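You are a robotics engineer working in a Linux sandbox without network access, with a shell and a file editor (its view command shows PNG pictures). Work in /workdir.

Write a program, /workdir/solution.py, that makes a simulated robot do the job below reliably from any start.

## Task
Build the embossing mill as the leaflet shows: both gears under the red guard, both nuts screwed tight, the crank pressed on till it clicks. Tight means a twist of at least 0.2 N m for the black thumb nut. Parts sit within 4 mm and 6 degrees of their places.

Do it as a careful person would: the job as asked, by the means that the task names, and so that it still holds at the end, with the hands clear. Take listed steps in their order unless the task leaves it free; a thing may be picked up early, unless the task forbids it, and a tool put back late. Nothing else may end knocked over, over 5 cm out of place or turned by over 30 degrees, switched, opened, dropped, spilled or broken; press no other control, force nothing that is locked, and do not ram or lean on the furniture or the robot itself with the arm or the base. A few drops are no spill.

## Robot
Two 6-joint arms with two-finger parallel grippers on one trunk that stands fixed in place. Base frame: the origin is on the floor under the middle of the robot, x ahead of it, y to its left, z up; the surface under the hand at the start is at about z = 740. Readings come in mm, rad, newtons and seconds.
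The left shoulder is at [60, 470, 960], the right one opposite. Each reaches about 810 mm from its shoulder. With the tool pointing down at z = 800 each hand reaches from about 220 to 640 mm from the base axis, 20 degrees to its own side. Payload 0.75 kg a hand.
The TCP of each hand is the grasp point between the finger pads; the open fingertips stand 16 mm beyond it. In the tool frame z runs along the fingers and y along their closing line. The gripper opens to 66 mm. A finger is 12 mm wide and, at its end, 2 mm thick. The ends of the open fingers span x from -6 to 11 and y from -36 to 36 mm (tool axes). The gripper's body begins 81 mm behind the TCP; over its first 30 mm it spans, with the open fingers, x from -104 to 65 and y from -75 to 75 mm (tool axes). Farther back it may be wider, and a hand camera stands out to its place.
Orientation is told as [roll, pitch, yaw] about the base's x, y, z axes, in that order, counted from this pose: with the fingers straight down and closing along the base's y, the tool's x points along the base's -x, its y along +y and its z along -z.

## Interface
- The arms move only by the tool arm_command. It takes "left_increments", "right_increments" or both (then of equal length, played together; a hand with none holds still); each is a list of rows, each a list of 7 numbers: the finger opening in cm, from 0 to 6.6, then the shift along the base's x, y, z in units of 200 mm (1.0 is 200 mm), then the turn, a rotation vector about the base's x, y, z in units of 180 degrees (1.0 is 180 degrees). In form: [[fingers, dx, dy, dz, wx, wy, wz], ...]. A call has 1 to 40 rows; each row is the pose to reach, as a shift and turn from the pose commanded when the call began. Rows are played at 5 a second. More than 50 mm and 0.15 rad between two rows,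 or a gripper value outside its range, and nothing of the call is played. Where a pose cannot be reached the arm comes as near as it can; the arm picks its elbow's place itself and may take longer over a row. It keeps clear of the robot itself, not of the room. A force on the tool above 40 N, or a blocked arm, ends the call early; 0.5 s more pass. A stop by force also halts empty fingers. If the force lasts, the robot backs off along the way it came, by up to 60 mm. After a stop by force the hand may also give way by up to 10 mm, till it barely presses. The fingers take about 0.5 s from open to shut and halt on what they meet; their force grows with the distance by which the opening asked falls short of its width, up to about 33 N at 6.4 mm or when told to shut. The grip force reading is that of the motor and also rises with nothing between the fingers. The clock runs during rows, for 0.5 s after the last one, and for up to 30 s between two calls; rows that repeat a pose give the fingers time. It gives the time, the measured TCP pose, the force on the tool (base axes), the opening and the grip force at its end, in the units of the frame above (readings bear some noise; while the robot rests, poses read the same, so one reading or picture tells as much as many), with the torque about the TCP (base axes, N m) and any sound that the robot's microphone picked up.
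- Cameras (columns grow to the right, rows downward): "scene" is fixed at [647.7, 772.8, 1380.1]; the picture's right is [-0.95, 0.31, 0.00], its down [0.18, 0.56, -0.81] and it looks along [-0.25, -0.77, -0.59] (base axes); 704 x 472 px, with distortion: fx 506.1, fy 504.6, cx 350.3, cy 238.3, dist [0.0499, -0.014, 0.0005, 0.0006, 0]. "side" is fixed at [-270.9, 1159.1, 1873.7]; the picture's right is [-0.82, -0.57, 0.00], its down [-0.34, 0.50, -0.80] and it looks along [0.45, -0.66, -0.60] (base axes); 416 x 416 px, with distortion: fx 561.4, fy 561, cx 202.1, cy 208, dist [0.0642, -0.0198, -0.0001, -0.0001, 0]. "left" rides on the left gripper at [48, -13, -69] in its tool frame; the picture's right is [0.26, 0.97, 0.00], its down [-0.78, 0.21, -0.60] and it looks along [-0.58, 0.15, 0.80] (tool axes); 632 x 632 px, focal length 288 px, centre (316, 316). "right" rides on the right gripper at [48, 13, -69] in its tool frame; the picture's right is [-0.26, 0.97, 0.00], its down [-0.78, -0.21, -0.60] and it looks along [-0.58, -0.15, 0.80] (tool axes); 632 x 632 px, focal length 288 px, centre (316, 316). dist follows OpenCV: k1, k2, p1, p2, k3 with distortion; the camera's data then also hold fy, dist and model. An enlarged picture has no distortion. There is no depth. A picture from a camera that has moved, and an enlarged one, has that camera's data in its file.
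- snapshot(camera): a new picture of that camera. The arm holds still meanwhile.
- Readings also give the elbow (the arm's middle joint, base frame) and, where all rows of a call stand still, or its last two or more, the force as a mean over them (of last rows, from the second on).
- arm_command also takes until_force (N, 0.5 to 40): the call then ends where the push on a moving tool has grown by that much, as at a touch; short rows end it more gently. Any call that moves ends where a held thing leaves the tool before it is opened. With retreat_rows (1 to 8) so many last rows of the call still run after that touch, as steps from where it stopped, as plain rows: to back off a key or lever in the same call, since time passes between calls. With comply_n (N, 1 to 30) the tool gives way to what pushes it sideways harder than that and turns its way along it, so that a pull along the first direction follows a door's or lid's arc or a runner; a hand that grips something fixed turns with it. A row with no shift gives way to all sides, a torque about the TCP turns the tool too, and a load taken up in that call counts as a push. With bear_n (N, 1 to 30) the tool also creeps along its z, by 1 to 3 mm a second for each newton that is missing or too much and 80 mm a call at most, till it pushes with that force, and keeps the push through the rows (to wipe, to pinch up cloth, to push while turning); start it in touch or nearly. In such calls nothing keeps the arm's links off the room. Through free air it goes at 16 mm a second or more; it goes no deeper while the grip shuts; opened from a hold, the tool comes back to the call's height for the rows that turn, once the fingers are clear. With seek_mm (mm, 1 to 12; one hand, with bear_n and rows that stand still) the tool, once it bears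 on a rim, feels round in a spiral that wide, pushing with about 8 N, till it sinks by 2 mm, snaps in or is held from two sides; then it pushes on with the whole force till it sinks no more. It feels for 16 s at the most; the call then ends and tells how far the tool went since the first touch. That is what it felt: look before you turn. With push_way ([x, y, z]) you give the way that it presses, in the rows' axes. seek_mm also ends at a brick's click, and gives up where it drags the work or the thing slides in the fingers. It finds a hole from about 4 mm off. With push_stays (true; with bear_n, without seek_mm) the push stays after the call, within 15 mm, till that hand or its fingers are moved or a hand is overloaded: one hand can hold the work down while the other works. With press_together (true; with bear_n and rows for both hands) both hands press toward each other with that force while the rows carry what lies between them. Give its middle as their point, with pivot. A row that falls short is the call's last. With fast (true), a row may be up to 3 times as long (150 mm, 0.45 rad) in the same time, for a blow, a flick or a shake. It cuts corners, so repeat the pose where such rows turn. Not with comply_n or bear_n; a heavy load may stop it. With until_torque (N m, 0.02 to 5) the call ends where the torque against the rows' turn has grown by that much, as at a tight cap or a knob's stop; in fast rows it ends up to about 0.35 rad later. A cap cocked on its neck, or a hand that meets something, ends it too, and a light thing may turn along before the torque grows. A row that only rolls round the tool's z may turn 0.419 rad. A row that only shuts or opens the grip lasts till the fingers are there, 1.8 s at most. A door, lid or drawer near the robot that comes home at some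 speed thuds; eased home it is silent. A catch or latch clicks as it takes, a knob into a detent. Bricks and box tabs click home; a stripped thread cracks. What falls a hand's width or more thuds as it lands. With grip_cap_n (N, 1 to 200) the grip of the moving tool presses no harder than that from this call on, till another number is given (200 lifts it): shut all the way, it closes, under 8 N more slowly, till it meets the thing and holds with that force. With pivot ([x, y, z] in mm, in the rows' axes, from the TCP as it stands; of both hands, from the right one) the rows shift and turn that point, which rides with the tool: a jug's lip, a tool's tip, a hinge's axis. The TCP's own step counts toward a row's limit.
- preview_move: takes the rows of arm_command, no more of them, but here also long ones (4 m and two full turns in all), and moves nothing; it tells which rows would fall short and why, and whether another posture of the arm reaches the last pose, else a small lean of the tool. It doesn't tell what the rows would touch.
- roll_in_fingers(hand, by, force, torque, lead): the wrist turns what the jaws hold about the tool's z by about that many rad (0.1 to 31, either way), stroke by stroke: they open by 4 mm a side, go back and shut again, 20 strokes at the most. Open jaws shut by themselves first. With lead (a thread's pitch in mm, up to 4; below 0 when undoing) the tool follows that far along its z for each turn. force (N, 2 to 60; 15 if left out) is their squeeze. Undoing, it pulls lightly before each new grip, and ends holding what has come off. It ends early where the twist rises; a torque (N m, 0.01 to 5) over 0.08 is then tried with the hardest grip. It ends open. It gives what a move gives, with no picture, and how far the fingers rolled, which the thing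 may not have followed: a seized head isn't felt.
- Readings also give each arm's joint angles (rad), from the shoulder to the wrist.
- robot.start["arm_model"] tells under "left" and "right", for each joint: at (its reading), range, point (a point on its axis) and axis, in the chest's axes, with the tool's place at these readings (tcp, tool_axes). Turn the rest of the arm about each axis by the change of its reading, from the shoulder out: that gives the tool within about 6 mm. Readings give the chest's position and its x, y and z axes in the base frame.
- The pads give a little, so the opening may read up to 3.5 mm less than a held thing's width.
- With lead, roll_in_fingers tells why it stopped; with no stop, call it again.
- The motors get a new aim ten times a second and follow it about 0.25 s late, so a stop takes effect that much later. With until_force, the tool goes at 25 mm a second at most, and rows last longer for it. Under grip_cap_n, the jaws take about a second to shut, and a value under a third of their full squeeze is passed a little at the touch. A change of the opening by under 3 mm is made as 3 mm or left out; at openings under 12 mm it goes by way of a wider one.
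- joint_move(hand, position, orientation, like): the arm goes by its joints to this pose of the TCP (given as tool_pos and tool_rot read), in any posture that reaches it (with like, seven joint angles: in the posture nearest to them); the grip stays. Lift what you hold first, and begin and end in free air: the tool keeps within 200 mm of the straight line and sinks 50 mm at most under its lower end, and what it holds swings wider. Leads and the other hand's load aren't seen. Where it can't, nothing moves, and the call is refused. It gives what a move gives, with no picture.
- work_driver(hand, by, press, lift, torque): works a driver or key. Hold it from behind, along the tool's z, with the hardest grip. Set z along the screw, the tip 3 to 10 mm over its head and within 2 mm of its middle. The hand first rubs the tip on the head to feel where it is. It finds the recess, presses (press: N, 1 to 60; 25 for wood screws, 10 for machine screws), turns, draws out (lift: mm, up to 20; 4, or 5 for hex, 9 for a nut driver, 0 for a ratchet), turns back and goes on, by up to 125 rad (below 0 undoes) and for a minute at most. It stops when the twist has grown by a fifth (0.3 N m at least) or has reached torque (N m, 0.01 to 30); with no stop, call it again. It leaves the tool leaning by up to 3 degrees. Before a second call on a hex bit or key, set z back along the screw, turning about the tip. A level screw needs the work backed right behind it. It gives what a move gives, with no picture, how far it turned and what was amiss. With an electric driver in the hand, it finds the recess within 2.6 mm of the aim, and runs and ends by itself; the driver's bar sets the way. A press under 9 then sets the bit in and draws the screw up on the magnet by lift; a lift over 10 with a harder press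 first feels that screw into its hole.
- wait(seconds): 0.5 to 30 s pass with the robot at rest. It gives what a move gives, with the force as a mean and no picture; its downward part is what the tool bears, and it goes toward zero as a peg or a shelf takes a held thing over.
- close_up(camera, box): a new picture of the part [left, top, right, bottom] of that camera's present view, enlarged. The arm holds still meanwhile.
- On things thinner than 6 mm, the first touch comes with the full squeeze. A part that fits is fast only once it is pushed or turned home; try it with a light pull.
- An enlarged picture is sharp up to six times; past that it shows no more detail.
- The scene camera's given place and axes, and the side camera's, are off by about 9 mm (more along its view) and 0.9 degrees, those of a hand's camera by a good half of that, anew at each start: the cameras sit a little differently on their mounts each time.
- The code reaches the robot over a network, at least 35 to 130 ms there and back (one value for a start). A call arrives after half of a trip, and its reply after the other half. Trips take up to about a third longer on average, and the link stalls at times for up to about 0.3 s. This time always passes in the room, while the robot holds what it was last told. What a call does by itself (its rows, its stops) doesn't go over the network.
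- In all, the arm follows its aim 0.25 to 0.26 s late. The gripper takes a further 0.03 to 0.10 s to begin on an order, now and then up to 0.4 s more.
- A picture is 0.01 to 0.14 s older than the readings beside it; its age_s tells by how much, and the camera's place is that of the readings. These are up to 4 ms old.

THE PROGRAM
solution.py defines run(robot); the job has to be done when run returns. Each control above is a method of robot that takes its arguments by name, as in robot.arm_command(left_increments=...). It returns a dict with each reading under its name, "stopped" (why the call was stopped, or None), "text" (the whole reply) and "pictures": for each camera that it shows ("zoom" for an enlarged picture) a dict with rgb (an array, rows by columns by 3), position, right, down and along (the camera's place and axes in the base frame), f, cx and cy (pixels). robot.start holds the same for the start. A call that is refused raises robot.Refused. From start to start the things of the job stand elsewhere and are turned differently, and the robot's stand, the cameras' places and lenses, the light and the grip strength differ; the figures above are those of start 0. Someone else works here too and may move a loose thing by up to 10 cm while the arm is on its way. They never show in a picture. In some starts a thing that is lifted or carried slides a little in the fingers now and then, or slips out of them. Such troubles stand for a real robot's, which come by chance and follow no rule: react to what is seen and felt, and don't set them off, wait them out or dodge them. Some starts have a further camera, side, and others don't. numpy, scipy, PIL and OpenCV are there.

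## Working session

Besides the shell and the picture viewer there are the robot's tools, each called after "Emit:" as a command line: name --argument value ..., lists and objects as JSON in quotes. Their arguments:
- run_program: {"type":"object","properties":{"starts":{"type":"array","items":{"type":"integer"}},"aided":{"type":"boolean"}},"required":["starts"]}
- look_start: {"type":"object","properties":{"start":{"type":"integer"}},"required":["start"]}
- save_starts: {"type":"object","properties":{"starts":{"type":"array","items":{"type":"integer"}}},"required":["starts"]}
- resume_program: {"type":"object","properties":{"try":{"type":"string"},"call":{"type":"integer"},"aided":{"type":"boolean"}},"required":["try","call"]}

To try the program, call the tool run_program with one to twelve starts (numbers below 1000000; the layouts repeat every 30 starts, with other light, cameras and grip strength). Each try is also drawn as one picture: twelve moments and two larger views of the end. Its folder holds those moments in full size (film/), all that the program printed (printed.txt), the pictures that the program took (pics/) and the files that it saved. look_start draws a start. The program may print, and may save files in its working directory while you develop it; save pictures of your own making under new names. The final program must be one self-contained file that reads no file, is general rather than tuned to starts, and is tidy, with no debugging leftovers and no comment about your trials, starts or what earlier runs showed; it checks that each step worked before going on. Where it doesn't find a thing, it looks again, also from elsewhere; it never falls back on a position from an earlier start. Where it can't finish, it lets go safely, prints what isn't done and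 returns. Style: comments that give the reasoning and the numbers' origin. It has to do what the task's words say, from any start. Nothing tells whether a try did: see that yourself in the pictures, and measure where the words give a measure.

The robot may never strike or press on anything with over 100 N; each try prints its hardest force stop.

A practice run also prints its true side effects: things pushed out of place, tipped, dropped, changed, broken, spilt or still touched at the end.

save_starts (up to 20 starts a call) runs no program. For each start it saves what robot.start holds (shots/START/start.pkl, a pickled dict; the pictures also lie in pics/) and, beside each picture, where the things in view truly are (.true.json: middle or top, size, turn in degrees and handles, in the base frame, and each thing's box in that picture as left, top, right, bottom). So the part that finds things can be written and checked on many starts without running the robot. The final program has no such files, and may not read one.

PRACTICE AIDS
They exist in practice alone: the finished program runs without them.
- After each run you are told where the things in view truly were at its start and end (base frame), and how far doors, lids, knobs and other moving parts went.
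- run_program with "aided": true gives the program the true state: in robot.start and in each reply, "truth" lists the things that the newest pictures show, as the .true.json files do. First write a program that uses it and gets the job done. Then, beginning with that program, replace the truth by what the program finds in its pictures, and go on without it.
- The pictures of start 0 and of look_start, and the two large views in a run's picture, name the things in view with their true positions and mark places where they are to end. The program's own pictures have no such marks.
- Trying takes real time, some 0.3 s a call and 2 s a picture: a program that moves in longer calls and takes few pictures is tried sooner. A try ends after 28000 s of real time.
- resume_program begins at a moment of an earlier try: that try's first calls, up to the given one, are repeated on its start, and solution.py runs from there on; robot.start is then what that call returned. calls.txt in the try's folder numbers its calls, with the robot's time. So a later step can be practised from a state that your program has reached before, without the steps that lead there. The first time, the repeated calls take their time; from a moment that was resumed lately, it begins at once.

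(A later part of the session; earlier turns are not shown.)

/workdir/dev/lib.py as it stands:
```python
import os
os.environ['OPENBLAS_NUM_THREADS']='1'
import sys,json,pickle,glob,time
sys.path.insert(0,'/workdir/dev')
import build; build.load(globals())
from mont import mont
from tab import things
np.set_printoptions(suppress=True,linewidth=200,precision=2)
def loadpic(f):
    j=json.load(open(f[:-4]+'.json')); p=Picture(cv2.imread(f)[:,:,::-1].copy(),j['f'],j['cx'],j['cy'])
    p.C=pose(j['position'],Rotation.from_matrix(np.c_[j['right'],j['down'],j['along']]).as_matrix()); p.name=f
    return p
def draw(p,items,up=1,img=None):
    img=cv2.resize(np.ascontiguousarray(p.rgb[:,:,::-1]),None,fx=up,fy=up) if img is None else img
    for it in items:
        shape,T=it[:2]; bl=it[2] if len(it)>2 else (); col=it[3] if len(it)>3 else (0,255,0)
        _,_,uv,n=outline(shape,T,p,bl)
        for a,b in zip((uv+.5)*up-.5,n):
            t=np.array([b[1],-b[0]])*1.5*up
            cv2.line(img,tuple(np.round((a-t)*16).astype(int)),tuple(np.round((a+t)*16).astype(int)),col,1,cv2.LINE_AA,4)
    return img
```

View /tmp/a.png

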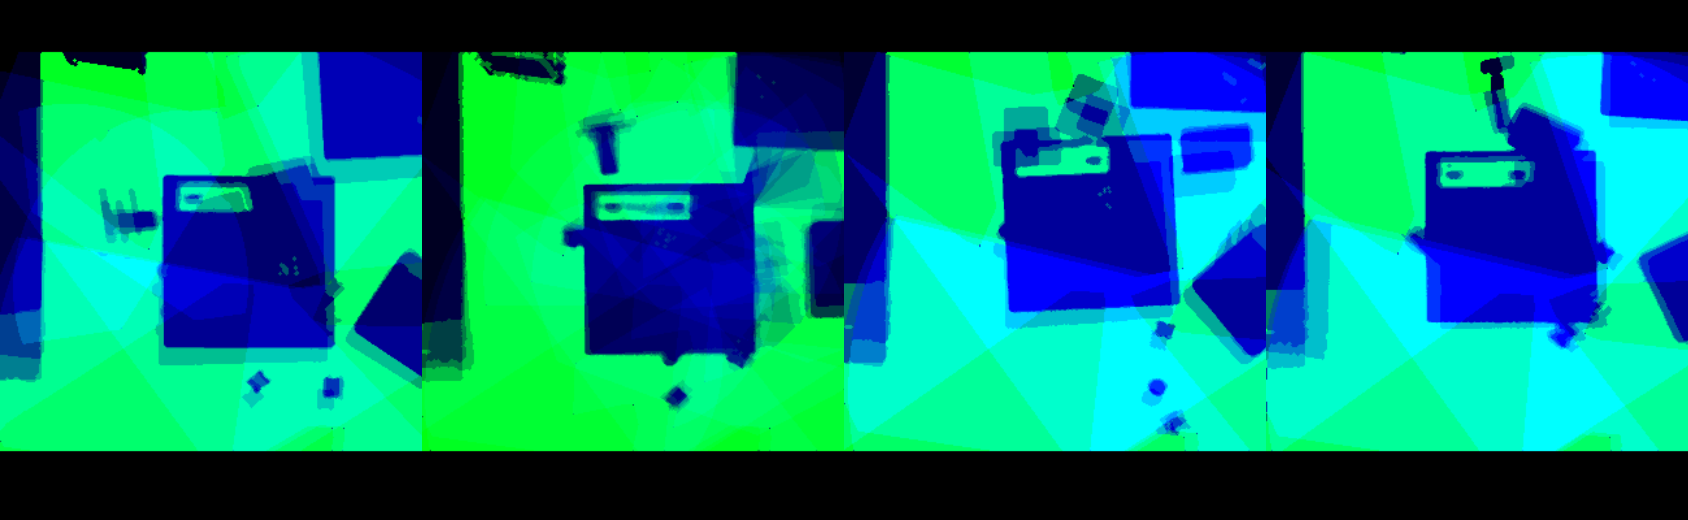

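```bash
cd /workdir; wc -l src/*.py; ls dev; df -h . | tail -1; cat dev/x_full.py; cat dev/off.py
```

```text
   109 src/a_geometry.py
   156 src/b_shapes.py
   102 src/c_models.py
   168 src/d_vision.py
   226 src/e_arm.py
   131 src/f_calibration.py
   185 src/g_kinds.py
   120 src/h_room.py
   175 src/i_planning.py
   104 src/j_seeing.py
    84 src/j_topview.py
    84 src/k_dragging.py
   155 src/k_survey.py
   306 src/l_hands.py
   148 src/m_fitting.py
   133 src/n_fastening.py
   349 src/o_job.py
  2735 total
__pycache__
build.py
cal1.py
cal2.py
cal3.py
cal4.py
cal5.py
cal6.py
cal7.py
cal8.py
col0.py
cover.py
ed.py
ekf1.py
fb.py
fb2.py
fb3.py
ff.py
ff2.py
fitshape.py
fl.py
fl2.py
fn.py
fp.py
fp2.py
kin.py
lg.sh
lib.py
lint.py
mock.py
mont.py
nz.py
off.py
ortho.py
pl1.py
pl2.py
resume.json
st1.py
sv.py
sv1.py
sv10.py
sv11.py
sv2.py
sv3.py
sv4.py
sv5.py
sv6.py
sv7.py
sv8.py
sv9.py
t1.py
t2.py
t3.py
tab.py
x_asm1.py
x_cal.py
x_common.py
x_crank.py
x_drag.py
x_full.py
x_noise.py
x_step.py
x_survey.py
/dev/vda        252G  5.4G   76G   7% /
import os,pickle,sys,time,json,traceback,resource
np.set_printoptions(suppress=True,linewidth=250,precision=1,floatmode='fixed')
START=int(os.getcwd().split('start')[-1].split('_')[0]); LOG=open('log.txt','w'); os.makedirs('fit',exist_ok=True)
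class Counted:
    calls=0; clock=0
    def __init__(s,robot): s.r=robot; s.start=robot.start; s.Refused=robot.Refused
    def __getattr__(s,k):
        f=getattr(s.r,k)
        def g(**kw):
            Counted.calls+=1; r=f(**kw); Counted.clock=r.get('clock',Counted.clock)
            if k not in('snapshot','close_up'):
                t=said(r)
                if t: note('    SAID',k,t[:300])
            return r
        return g
NSHOW=[0]; SURVEYS={}
def note(*a,show=None,trace=False,survey=None):
    tag=''
    if show and show[2] is not None:
        view,shape,T=show; img=np.ascontiguousarray(view.rgb[:,:,::-1]); _,_,uv,n=outline(shape,T,view,view.fingers())
        for p,b in zip(uv,n):
            t=np.array([b[1],-b[0]])*2; cv2.line(img,tuple(np.round((p-t)*16).astype(int)),tuple(np.round((p+t)*16).astype(int)),(0,255,0),1,cv2.LINE_AA,4)
        NSHOW[0]+=1; tag=f'#{NSHOW[0]}'; cv2.imwrite(f'fit/{NSHOW[0]:03d}.jpg',img,[cv2.IMWRITE_JPEG_QUALITY,80])
    if trace: tag=' @'+'>'.join(f.name for f in traceback.extract_tb(sys.exc_info()[2])[1:] if f.name!='<lambda>')
    if survey: tag=f'cpu {time.process_time():.0f}'
    print(f'{Counted.calls}',*[round(float(x),2) if isinstance(x,(float,np.floating)) else x for x in a],tag,file=LOG,flush=True)
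def said(r): return ' | '.join(l for l in r['text'].split('\n') if l.strip() and not l.startswith(('left_','right_','chest','clock','left j','right j','stops so far'))).strip()
class Saver(pickle.Pickler):
    def persistent_id(s,o):
        if isinstance(o,Counted): return 'robot'
        if isinstance(o,Kind): return 'kind '+o.name
        if isinstance(o,Shape):
            for k,v in SHAPES.items():
                if v is o: return 'shape '+k
        if isinstance(o,type) and o.__name__ in globals() and globals()[o.__name__] is o: return 'class '+o.__name__
def checkpoint(job,name):
    Saver(open(f'ck_{Counted.calls}.pkl','wb')).dump(job); note('CHECKPOINT',name,Counted.clock,'cpu',round(time.process_time()),'MB',resource.getrusage(resource.RUSAGE_SELF).ru_maxrss//1024)
def restore(robot,path):
    class L(pickle.Unpickler):
        def persistent_load(s,p): return robot if p=='robot' else {'kind':KINDS,'shape':SHAPES,'class':globals()}[p.split()[0]][p.split()[1]]
    Counted.calls=int(path.split('ck_')[1][:-4]); return L(open(path,'rb')).load()
_View=View.__init__; VLOG=open('views.txt','w')
def _logged(s,arm,data):
    _View(s,arm,data); print(json.dumps(dict(c=Counted.calls,arm=arm.name,q=list(s.q),gap=s.gap,f=s.f,centre=list(s.centre),errors=list(arm.errors),mount=arm.mount.tolist())),file=VLOG,flush=True)
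View.__init__=_logged
_run=run
def run(robot):
    robot=Counted(robot)
    try:
        if robot.start.get('clock',1)==0:
            pickle.dump({k:v for k,v in robot.start.items()},open('start.pkl','wb')); _run(robot)
        else:
            path=json.load(open('/workdir/dev/resume.json'))[str(START)]; job=restore(robot,path)
            robot.start=pickle.load(open(os.path.dirname(path)+'/start.pkl','rb')); pickle.dump(robot.start,open('start.pkl','wb'))
            try:
                if job.busy: job.busy.rest()
                if not job.seats[0].thing: job.persist(job.slide_base,24); checkpoint(job,'dragged')
                job.assemble(); print('built')
            except Setback as e: print('Stopped',e)
            finally: job.leave()
    except Exception:
        note('EXC',traceback.format_exc()[-1200:]); print('EXC')
    note('END',Counted.clock,'cpu',round(time.process_time()))
# offline access to a run: checkpoints and views
exec(open('/workdir/dev/lib.py').read())
def note(*a,**k): pass
class FakeRobot:
    Refused=RuntimeError
def load_ck(run,call):
    robot=FakeRobot(); robot.start=pickle.load(open(f'{run}/start.pkl','rb'))
    class L(pickle.Unpickler):
        def persistent_load(s,p): return robot if p=='robot' else {'kind':KINDS,'shape':SHAPES,'class':globals()}[p.split()[0]][p.split()[1]]
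    return L(open(f'{run}/ck_{call}.pkl','rb')).load()
def cks(run): return [(int(l.split()[0]),l.split()[2]) for l in open(f'{run}/log.txt') if 'CHECKPOINT' in l]
_V={}
def views(run):
    if run not in _V:
        V=[json.loads(l) for l in open(f'{run}/views.txt')]
        files=sorted(glob.glob(f'{run}/pics/*.json'),key=lambda f:int(os.path.basename(f).split('_')[0]))
        files=[f for f in files if not os.path.basename(f).startswith('000')]; V=V[len(V)-len(files):]; out={}
        for v,f in zip(V,files): v['file']=f[:-5]+'.png'; out[v['c']]=v
        _V[run]=out
    return _V[run]
def load_view(run,job,call):
    v=views(run)[call]; arm=job.arms[v['arm']=='right']; w=View.__new__(View)
    Picture.__init__(w,cv2.imread(v['file'])[:,:,::-1].copy(),v['f'],v['centre'][0]+.5,v['centre'][1]+.5)
    arm.errors=np.array(v['errors']); arm.mount=np.array(v['mount']); w.arm,w.gap,w.q=arm,v['gap'],np.array(v['q']); arm.q=w.q; arm.gap=w.gap
    return w
```

```bash
cd /workdir; cat src/l_hands.py src/k_dragging.py
```

```text
# ----------------------------------------------------------------------------------------
# Getting about, looking, picking up and putting down.
# ----------------------------------------------------------------------------------------

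EMPTY_GAP = 4.0     # shut fingers read less than this; the thinnest grip reads 6


def backed(T, mm):
    return shifted(T, -mm * T[:3, 2])


def by_the_tips(point, R, tip_x=TIP_X):
    """The tool's pose that has the fingertips at this point."""
    return pose(point, R) @ pose((-tip_x, 0, -TIP_Z))


class Hands:
    def __init__(self, robot):
        self.robot = robot
        self.arms = [Arm(robot, 'left'), Arm(robot, 'right')]
        self.calibration = Calibration(self.arms)
        self.base = Thing(SHAPES['base'], self.calibration.base(), KINDS['base'])
        self.things = []
        self.busy = None            # the arm that is not parked
        self.chance = np.random.default_rng(1)

    def others(self, thing):
        return [other for other in self.things if other is not thing]

    def loose_parts(self):
        return [thing for thing in self.others(self.base) if thing.kind and thing.fitted is None]

    def neighbours(self, thing, mm):
        """The loose parts that come this near to a thing, nearest first."""
        ground = Ground([thing])
        gaps = [(ground.room(other.corners()).min(), other) for other in self.loose_parts() if other is not thing]
        return [other for gap, other in sorted(gaps, key=lambda pair: pair[0]) if gap < mm]

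    def parking(self, arm):
        """High over its own side, out of the other arm's way."""
        return arm.inverse(pose((330, -400 * arm.sign, 1080), DOWN))

    def park(self):
        if self.busy:
            self.busy.swing(route(self.busy, self.parking(self.busy), self.things), fast=not self.busy.held)
            self.busy = None

    def travel(self, arm, T):
        if self.busy is not arm:
            self.park()
            arm.jump(self.parking(arm))     # a stop of either hand resets both commands
        self.busy = arm
        goal = arm.solve(T)
        if np.isnan(goal).any():
            raise Setback('it is out of reach')
        stopped = arm.swing(route(arm, goal, self.things), fast=not arm.held)
        note('travel', change(arm.tool(), T)[:3], (arm.q - goal) * 1000, stopped or '')
        if stopped or abs(arm.q - goal).max() > 0.1:
            raise Setback('the arm was stopped on its way')
        arm.retrim(goal)

    # --- looking ---

    def viewpoint(self, point, distance, arms, earlier):
        """(arm, tool pose) for looking at a point, unlike the `earlier` poses. None if there is none."""
        options = []
        for arm in arms:
            heading = np.arctan2(*(point - arm.shoulder)[1::-1])
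            for tilt, side, roll, far in itertools.product((0, 0.25, 0.5, 0.75), (-0.8, 0, 0.8), (-1.5, 0, 1.5), (1, 1.3, 1.7)):
                R = rot_z(heading + side) @ rot_y(-tilt) @ rot_z(roll) @ DOWN
                # Seen nearly along the tool's axis, a thing shows clear of the fingers.
                way = R @ unit((-0.1, 0, 1))
                T = pose(point - way * distance * far - R @ arm.mount[:3, 3], R)
                cost = 3 * (far - 1) + 3 * abs(np.arccos(-way[2]) - 0.5) + 0.3 * abs(roll) + 0.5 * (arm is not self.busy)
                cost += sum(15 * max(R[:, 2] @ E[:3, 2] - 0.85, 0) + 2 * np.exp((R * E[:3, :3]).sum() - 3) for E in earlier)
                options.append((cost + 0.3 * self.chance.random() + 0.5 * strain(arm, T[None])[0], arm, T))
        for cost, arm, T in sorted(options, key=lambda option: option[0]):
            eye = apply(T, arm.mount[:3, 3])
            sight = np.linspace(eye, point + 60 * unit(eye - point), 30)
            if (cost < np.inf and hand_clearance(T, FULL_GAP, self.things) > 15
                    and clearance(sight, np.zeros(30), self.things) > 6):
                return arm, T
        return None

    def tour(self, point, distance, count, arms=None):
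        """Takes a camera to different viewpoints of a point, and yields the arm at each."""
        earlier = []
        for _ in range(count):
            choice = self.viewpoint(point, distance, arms or self.arms, earlier)
            if choice:
                arm, T = choice
                earlier.append(T)
                arm.opening = FULL_GAP
                self.travel(arm, T)
                yield arm

    def in_the_way(self, view, thing):
        if view.arm.held:
            view.arm.held.T = view.arm.tool(view.q) @ view.arm.hold
        return screens(view, thing, self.things)

    def place_mill(self):
        self.base.T = self.calibration.base()
        for thing in self.things:
            if thing.fitted is not None:
                thing.T = self.base.T @ thing.fitted

    def see_base(self, arm, least=0.42):
        view = close_view(arm, self.base.corners(), 20)
        fit = self.calibration.fit_base(view, self.in_the_way(view, self.base))
        note('base', round(fit.score, 2), fit.count, show=(view, self.base.shape, fit.T))
        if fit.score < least or fit.count < 40:
            return False
        surprise = self.calibration.surprise(view, fit)
        if surprise > 35:       # the base has moved, unless the fit is a poor one
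            note('   SURPRISE', surprise, fit.score)
            if fit.score < 0.53:
                return False
            self.calibration.loosen(15, 8)
        self.calibration.learn(view, fit)
        self.place_mill()
        return True

    def check_base(self, arm):
        if not self.see_base(arm):
            self.base.lost = True
            raise Setback('the base is not where it was')

    def see(self, arm, thing, slide, least=None):
        """Looks at a thing that should be about where it was. Gives how far off it is, or None."""
        view = close_view(arm, thing.corners(), slide + 8)
        cov = thing.cov + spread(0.4 * slide, 0.5 * slide)
        fit = refine(thing.shape, thing.T, cov, view.camera(), view, self.in_the_way(view, thing), slide)
        note('see', thing.kind.name, round(fit.score, 2), fit.count, change(thing.T, fit.T)[:3], change(thing.T, fit.T)[3:] / DEG, fit.T[:3, 3],
             show=(view, thing.shape, inv(view.camera()) @ fit.T))
        if fit.score < (least or thing.kind.least) or fit.count * thing.shape.step < 2.5 * thing.shape.radius:
            return None
        moved = thing.kind.apart(thing.T, fit.T)
        thing.T, thing.cov = fit.T, fit.cov
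        return moved

    def see_held(self, arm, view=None):
        """Measures how the part sits in the fingers. It is sought ever farther from where it sat
        till it shows about as well as it did before. False if it isn't seen."""
        thing = arm.held
        if arm.gap < EMPTY_GAP:
            raise Setback('it slipped out of the fingers')
        view = view or close_view(arm, apply(arm.tool() @ arm.hold, thing.shape.corners), 12)
        # Between the fingers it can slide and swing, but hardly go sideways.
        pinch = carry(arm.hold[:3, 3] - (TIP_X, 0, TIP_Z - 2))
        best = None
        for slide, doubt, margin in ((0, 1, 0.0), (3, 1, 0.03), (10, 3, 0.08)):
            cov = pinch @ spread((2 * doubt, 0.4, 2 * doubt), (1.5, 5 * doubt, 1.5)) @ pinch.T
            fit = refine(thing.shape, arm.hold, cov, arm.mount, view, self.in_the_way(view, thing), slide)
            # A jump has to fit clearly better, and not just by showing fewer edges.
            if not best or (fit.score > best.score + margin and (fit.score - 0.15) * fit.count > (best.score - 0.15) * best.count):
                best = fit
            if best.score > max(thing.kind.least + 0.05, arm.hold_score - 0.1):
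                break
        note('held', round(best.score, 2), slide, change(arm.hold, best.T)[:3], change(arm.hold, best.T)[3:] / DEG, arm.gap,
             show=(view, thing.shape, inv(arm.mount) @ best.T))
        if best.score < thing.kind.least:
            return False
        arm.hold, arm.hold_score = best.T, best.score
        return True

    # --- gripping ---

    def approach(self, arm, thing, g):
        """Brings the open hand to a little before the grip."""
        others = self.others(thing)
        T = grounded(thing, others) @ thing.kind.grips[g]
        arm.opening = best_opening(T, thing.kind.widths[g], others)[1]
        for back in (75, 50, BACK_OFF):
            start = backed(T, back)
            if np.isfinite(strain(arm, start[None])[0]) and all(
                    hand_clearance(backed(T, b), arm.opening, others) > 3 for b in range(back, 30, -15)):
                break
        self.travel(arm, start)

    def check_place(self, arm, thing, slide, limit):
        moved = self.see(arm, thing, slide)
        thing.lost = moved is None
        if thing.lost or moved > limit:
            raise Setback('it is not where it was')

    def close_on(self, arm, thing, g):
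        width = thing.kind.widths[g]
        arm.settle(thing.T @ thing.kind.grips[g], 2.5)
        arm.grip(0)
        note('gap', arm.gap, width)
        if not width - 4.5 < arm.gap < width + 3.5:
            raise Setback('the fingers did not close on it')

    def pick(self, arm, thing, g):
        G, others = thing.kind.grips[g], self.others(thing)
        thing.failed.append((thing.T @ G)[:3, :3])      # till it has been let go where it should
        self.approach(arm, thing, g)
        self.check_place(arm, thing, 8, 18)
        for other in self.neighbours(thing, 35):
            self.see(arm, other, 5, other.kind.clear)
        cost, arm.opening = best_opening(grounded(thing, others) @ G, thing.kind.widths[g], others)
        if cost == np.inf or strain(arm, (thing.T @ G)[None])[0] == np.inf:
            raise Setback('there is no room for the fingers')
        arm.follow(arm.line(backed(thing.T @ G, 16)))
        self.check_place(arm, thing, 3, 6)
        self.close_on(arm, thing, g)
        # Shutting centres the part and squares it to the fingers; the rest of the miss stays.
        miss = change(inv(G), inv(arm.tool()) @ thing.T)
        arm.held, arm.hold, arm.hold_score = thing, nudge(inv(G), miss * (1, 0, 1, 0, 1, 0)), 0.9
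        thing.origin = thing.T
        in_mill = Ground([self.base]).room(thing.centre()) == 0
        lift = max(40, in_mill * (TABLE_Z + STUD_TOP + 10 - thing.corners()[:, 2].min()))
        arm.follow(arm.line(shifted(arm.tool(), UP * lift)))
        if not self.see_held(arm):
            raise Setback('it does not show in the fingers')

    def withdraw(self, arm, mm=45.0):
        """Draws the open hand back along its fingers, or as much of that as it can."""
        for way in (backed(arm.tool(), mm), shifted(arm.tool(), UP * mm)):
            path = arm.line(way)
            if not np.isnan(path).any():
                return arm.follow(path, hold=0)
        return arm.swing([raised(arm.q, mm / 500)])

    def let_go(self, arm, spare=7.0):
        thing, arm.held = arm.held, None
        thing.T, thing.cov = arm.tool() @ arm.hold, spread(2, 4)
        arm.grip(min(arm.gap + spare, FULL_GAP))

    def put_down(self, arm, place):
        thing = arm.held
        self.travel(arm, shifted(place, UP * 35) @ inv(arm.hold))
        self.see_held(arm)
        arm.follow(arm.line(shifted(place, UP * 8) @ inv(arm.hold)), hold=0)
        arm.follow(arm.line(shifted(place, -UP * 1.5) @ inv(arm.hold), 3.0))
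        self.let_go(arm, 10)
        self.withdraw(arm)
        thing.failed = []
        self.check_place(arm, thing, 5, np.inf)

    def set_aside(self, arm, keep_free):
        """Puts down what the hand holds: on a free spot if that suits the grip, else where it was."""
        thing, others = arm.held, self.others(arm.held)
        places = lying_places(thing.kind, free_spots(self.arms, others + keep_free, thing.shape.radius))
        tools = np.reshape(places, (-1, 4, 4)) @ inv(arm.hold)
        costs = lifting(arm, tools)
        fitting = (places[k] for k in np.argsort(costs) if costs[k] < np.inf and hand_clearance(tools[k], arm.gap + 10, others) > 0)
        self.put_down(arm, next(fitting, thing.origin))

    # --- sliding the base ---

    def pull(self, pin, step, count):
        """Makes one pull, or as much of it as a hand can follow. False if none can begin it."""
        kind, others = self.base.kind, self.others(self.base)
        near = np.flatnonzero(abs(apply_each(kind.grips, (TIP_X, 0, TIP_Z))[:, 0] - pin[0]) < 5)
        pins = apply_each(kind.grips[near], (TIP_X, 0, TIP_Z))[:, :2]
        places = [np.tile(self.calibration.place, (len(near), 1))]
        for _ in range(count):
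            places.append(dragged(places[-1], pins, step))
        tools = np.array([[self.calibration.base(p) for p in row] for row in places]) @ kind.grips[near]
        options = []
        for arm in self.arms:
            costs = strain(arm, tools)
            costs[0] += strain(arm, lifted(tools[0], -50 * tools[0, :, :3, 2]))
            costs[1:][abs(np.diff(arm.solve(tools)[..., 5], axis=0)) > 1] = np.inf
            costs = np.maximum.accumulate(costs)
            for k, n in enumerate(np.isfinite(costs).sum(0) - 1):
                if n >= min(count, 3):
                    options.append((costs[n, k] + kind.costs[near[k]] + 0.4 * (count - n), arm, k, n))
        for _, arm, k, n in sorted(options, key=lambda option: option[0]):
            if min(hand_clearance(T, 60, others) for T in tools[:n + 1:2, k]) > 4:
                break
        else:
            return False
        g = near[k]
        note('pull', arm.name, pin, step, count, n, kind.widths[g], np.arccos(-tools[0, k, 2, 2]) / DEG)
        arm.opening = min(kind.widths[g] + 16, FULL_GAP)
        start = next(T for T in (backed(tools[0, k], mm) for mm in (85, 70, 50)) if np.isfinite(strain(arm, T[None])[0]))
        self.travel(arm, start)
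        self.check_base(arm)
        arm.follow(arm.line(backed(self.base.T @ kind.grips[g], 10)), hold=0)
        self.close_on(arm, self.base, g)
        for first in range(0, n, 5):
            places = [self.calibration.place]
            for _ in range(2 * min(5, n - first)):      # half steps: a brisk start would pass the arm's 40 N
                places.append(dragged(places[-1], pins[k], step / 2))
            path = arm.solve(np.array([self.calibration.base(p) for p in places[1:]]) @ kind.grips[g])
            if np.isnan(path).any() or abs(path[:, 5] - arm.q[5]).max() > 1:
                break
            arm.resistance = np.r_[-DRAG_N * unit(step), 0]
            stopped = arm.follow(path, hold=1)
            T = arm.tool() @ inv(kind.grips[g])
            note('  pulled', change(arm.tool(), arm.tool(path[-1]))[:3], arm.force, arm.gap, places[-1] * (1, 1, 1 / DEG), stopped or '')
            self.calibration.place = np.r_[T[:2, 3], places[-1][2] + wrap(np.arctan2(T[1, 0], T[0, 0]) - places[-1][2])]
            self.calibration.loosen(4, 4)
            self.place_mill()
            if not self.see_base(arm) or stopped or arm.gap < kind.widths[g] - 4:
                break
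        arm.resistance = np.zeros(3)
        arm.follow([arm.q], hold=0)
        arm.grip(min(kind.widths[g] + 16, FULL_GAP))
        self.withdraw(arm, 80)
        self.calibration.loosen(2, 2)
        self.check_base(arm)
        return True
# ----------------------------------------------------------------------------------------
# The base is too heavy to lift, and mostly stands beyond where a hand can work from straight
# above. So it is first slid to a place that both arms reach, with the crank's end to the right.
# Pulled by a post it swings round like a trailer, so pulls at the two ends also turn it.
# ----------------------------------------------------------------------------------------

WORKPLACE = np.array([305.0, 20.0, -90 * DEG])
FOOT_MIDDLE, FOOT_SPREAD = np.array([-8.0, 0.0]), 80.0      # of its friction, fitted to pulls
DRAG_N = 13.0
ELBOW_ROOM = 45.0       # parts nearer than this to the workplace are cleared away
FOOTPRINT = rounded((-84, 64), (-72, 72), 8.3)
FOOTPRINT = np.vstack([FOOTPRINT[::2]] + [np.linspace(a, b, 8)[1:-1] for a, b in
                                          zip(FOOTPRINT[4::5], np.roll(FOOTPRINT, -5, 0)[::5])])


def flat_turn(points, heading):
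    c, s = np.cos(heading), np.sin(heading)
    return np.stack([c * points[..., 0] - s * points[..., 1], s * points[..., 0] + c * points[..., 1]], -1)


def dragged(place, pin, step):
    """The base's place (x, y, heading) after its point `pin` has been pulled by a short step."""
    lever = flat_turn(pin - FOOT_MIDDLE, place[..., 2])
    turn = (lever[..., 0] * step[..., 1] - lever[..., 1] * step[..., 0]) / (FOOT_SPREAD ** 2 + (lever ** 2).sum(-1))
    at = place[..., :2] + flat_turn(pin, place[..., 2]) + step
    heading = place[..., 2] + turn
    return np.concatenate([at - flat_turn(pin, heading), heading[..., None]], -1)


def choose_workplace(fixtures, parts):
    """Near the usual one, clear of the mats, and where the fewest parts have to be moved."""
    def cost(place):
        rim = place[:2] + flat_turn(FOOTPRINT, place[2])
        area = Ground([Thing(SHAPES['base'], pose((*place[:2], TABLE_Z), rot_z(place[2])))])
        crowd = sum(area.room(part.corners()).min() < ELBOW_ROOM for part in parts)
        return 3 * max(14 - mats.room(rim).min(), 0) + 8 * crowd + 0.5 * norm(place - WORKPLACE)

    mats = Ground(fixtures)
    return min((WORKPLACE + (x, y, 0) for x in (-24, -16, -8, 0, 8) for y in (-20, -10, 0, 10)), key=cost)


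def misplacement(place, goal):
    """In mm of pulling still to do: a radian of turning takes about 200."""
    return np.linalg.norm(place[..., :2] - goal[:2], axis=-1) + 200 * abs(wrap(place[..., 2] - goal[2]))


def plan_pulls(place, goal, arms, ground):
    """The best series of pulls, by a beam search: what each leaves to do, and its first pull
    (pin, step, count of steps)."""
    pins = np.repeat([(POST_X, 0.0), (-POST_X, 0.0)], 24, 0)
    steps = np.tile(circle(10.0, sides=24), (2, 1))
    shoulders = np.array([arm.shoulder[:2] for arm in arms])

    def room(places):
        return ground.room(places[..., None, :2] + flat_turn(FOOTPRINT, places[..., None, 2])).min(-1)

    def reach(places):
        at = places[..., :2] + flat_turn(pins, places[..., 2])
        return np.linalg.norm(at[..., None, :] - shoulders, axis=-1)

    beam, paid, firsts, series = place[None], np.zeros(1), None, []
    for _ in range(7):
        places = np.repeat(beam[:, None], 48, 1)
        allowed, cost = reach(places) < 715, np.repeat(paid[:, None], 48, 1) + 12
        least = np.minimum(room(beam), 8)[:, None] - 1
        found = []
        for count in range(1, 23):
            places = dragged(places, pins, steps)
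            spare, far = room(places), reach(places)
            allowed &= (far < 715) & ((spare >= least) & (places[..., 0] > 262))[..., None]
            cost = cost + 0.5 + 0.3 * (18 - spare).clip(0, None) + 0.03 * (far.min(-1) - 590).clip(0, None)
            parent, pull = np.nonzero(allowed.any(-1))
            first = pull * 100 + count if firsts is None else firsts[parent]
            found.append((places[parent, pull], cost[parent, pull], first))
        places, cost, first = (np.concatenate(column) for column in zip(*found))
        if not len(cost):
            break
        merit = cost + misplacement(places, goal)
        order = np.argsort(merit)
        cells = np.c_[places[order, :2] / 25, wrap(places[order, 2]) / 0.2].round()
        order = order[np.sort(np.unique(cells, axis=0, return_index=True)[1])][:60]
        beam, paid, firsts = places[order], cost[order], first[order]
        series += zip(paid + 2 * misplacement(beam, goal), misplacement(beam, goal), firsts)
    return [(left, pins[first // 100], steps[first // 100], first % 100) for _, left, first in sorted(series)]
```

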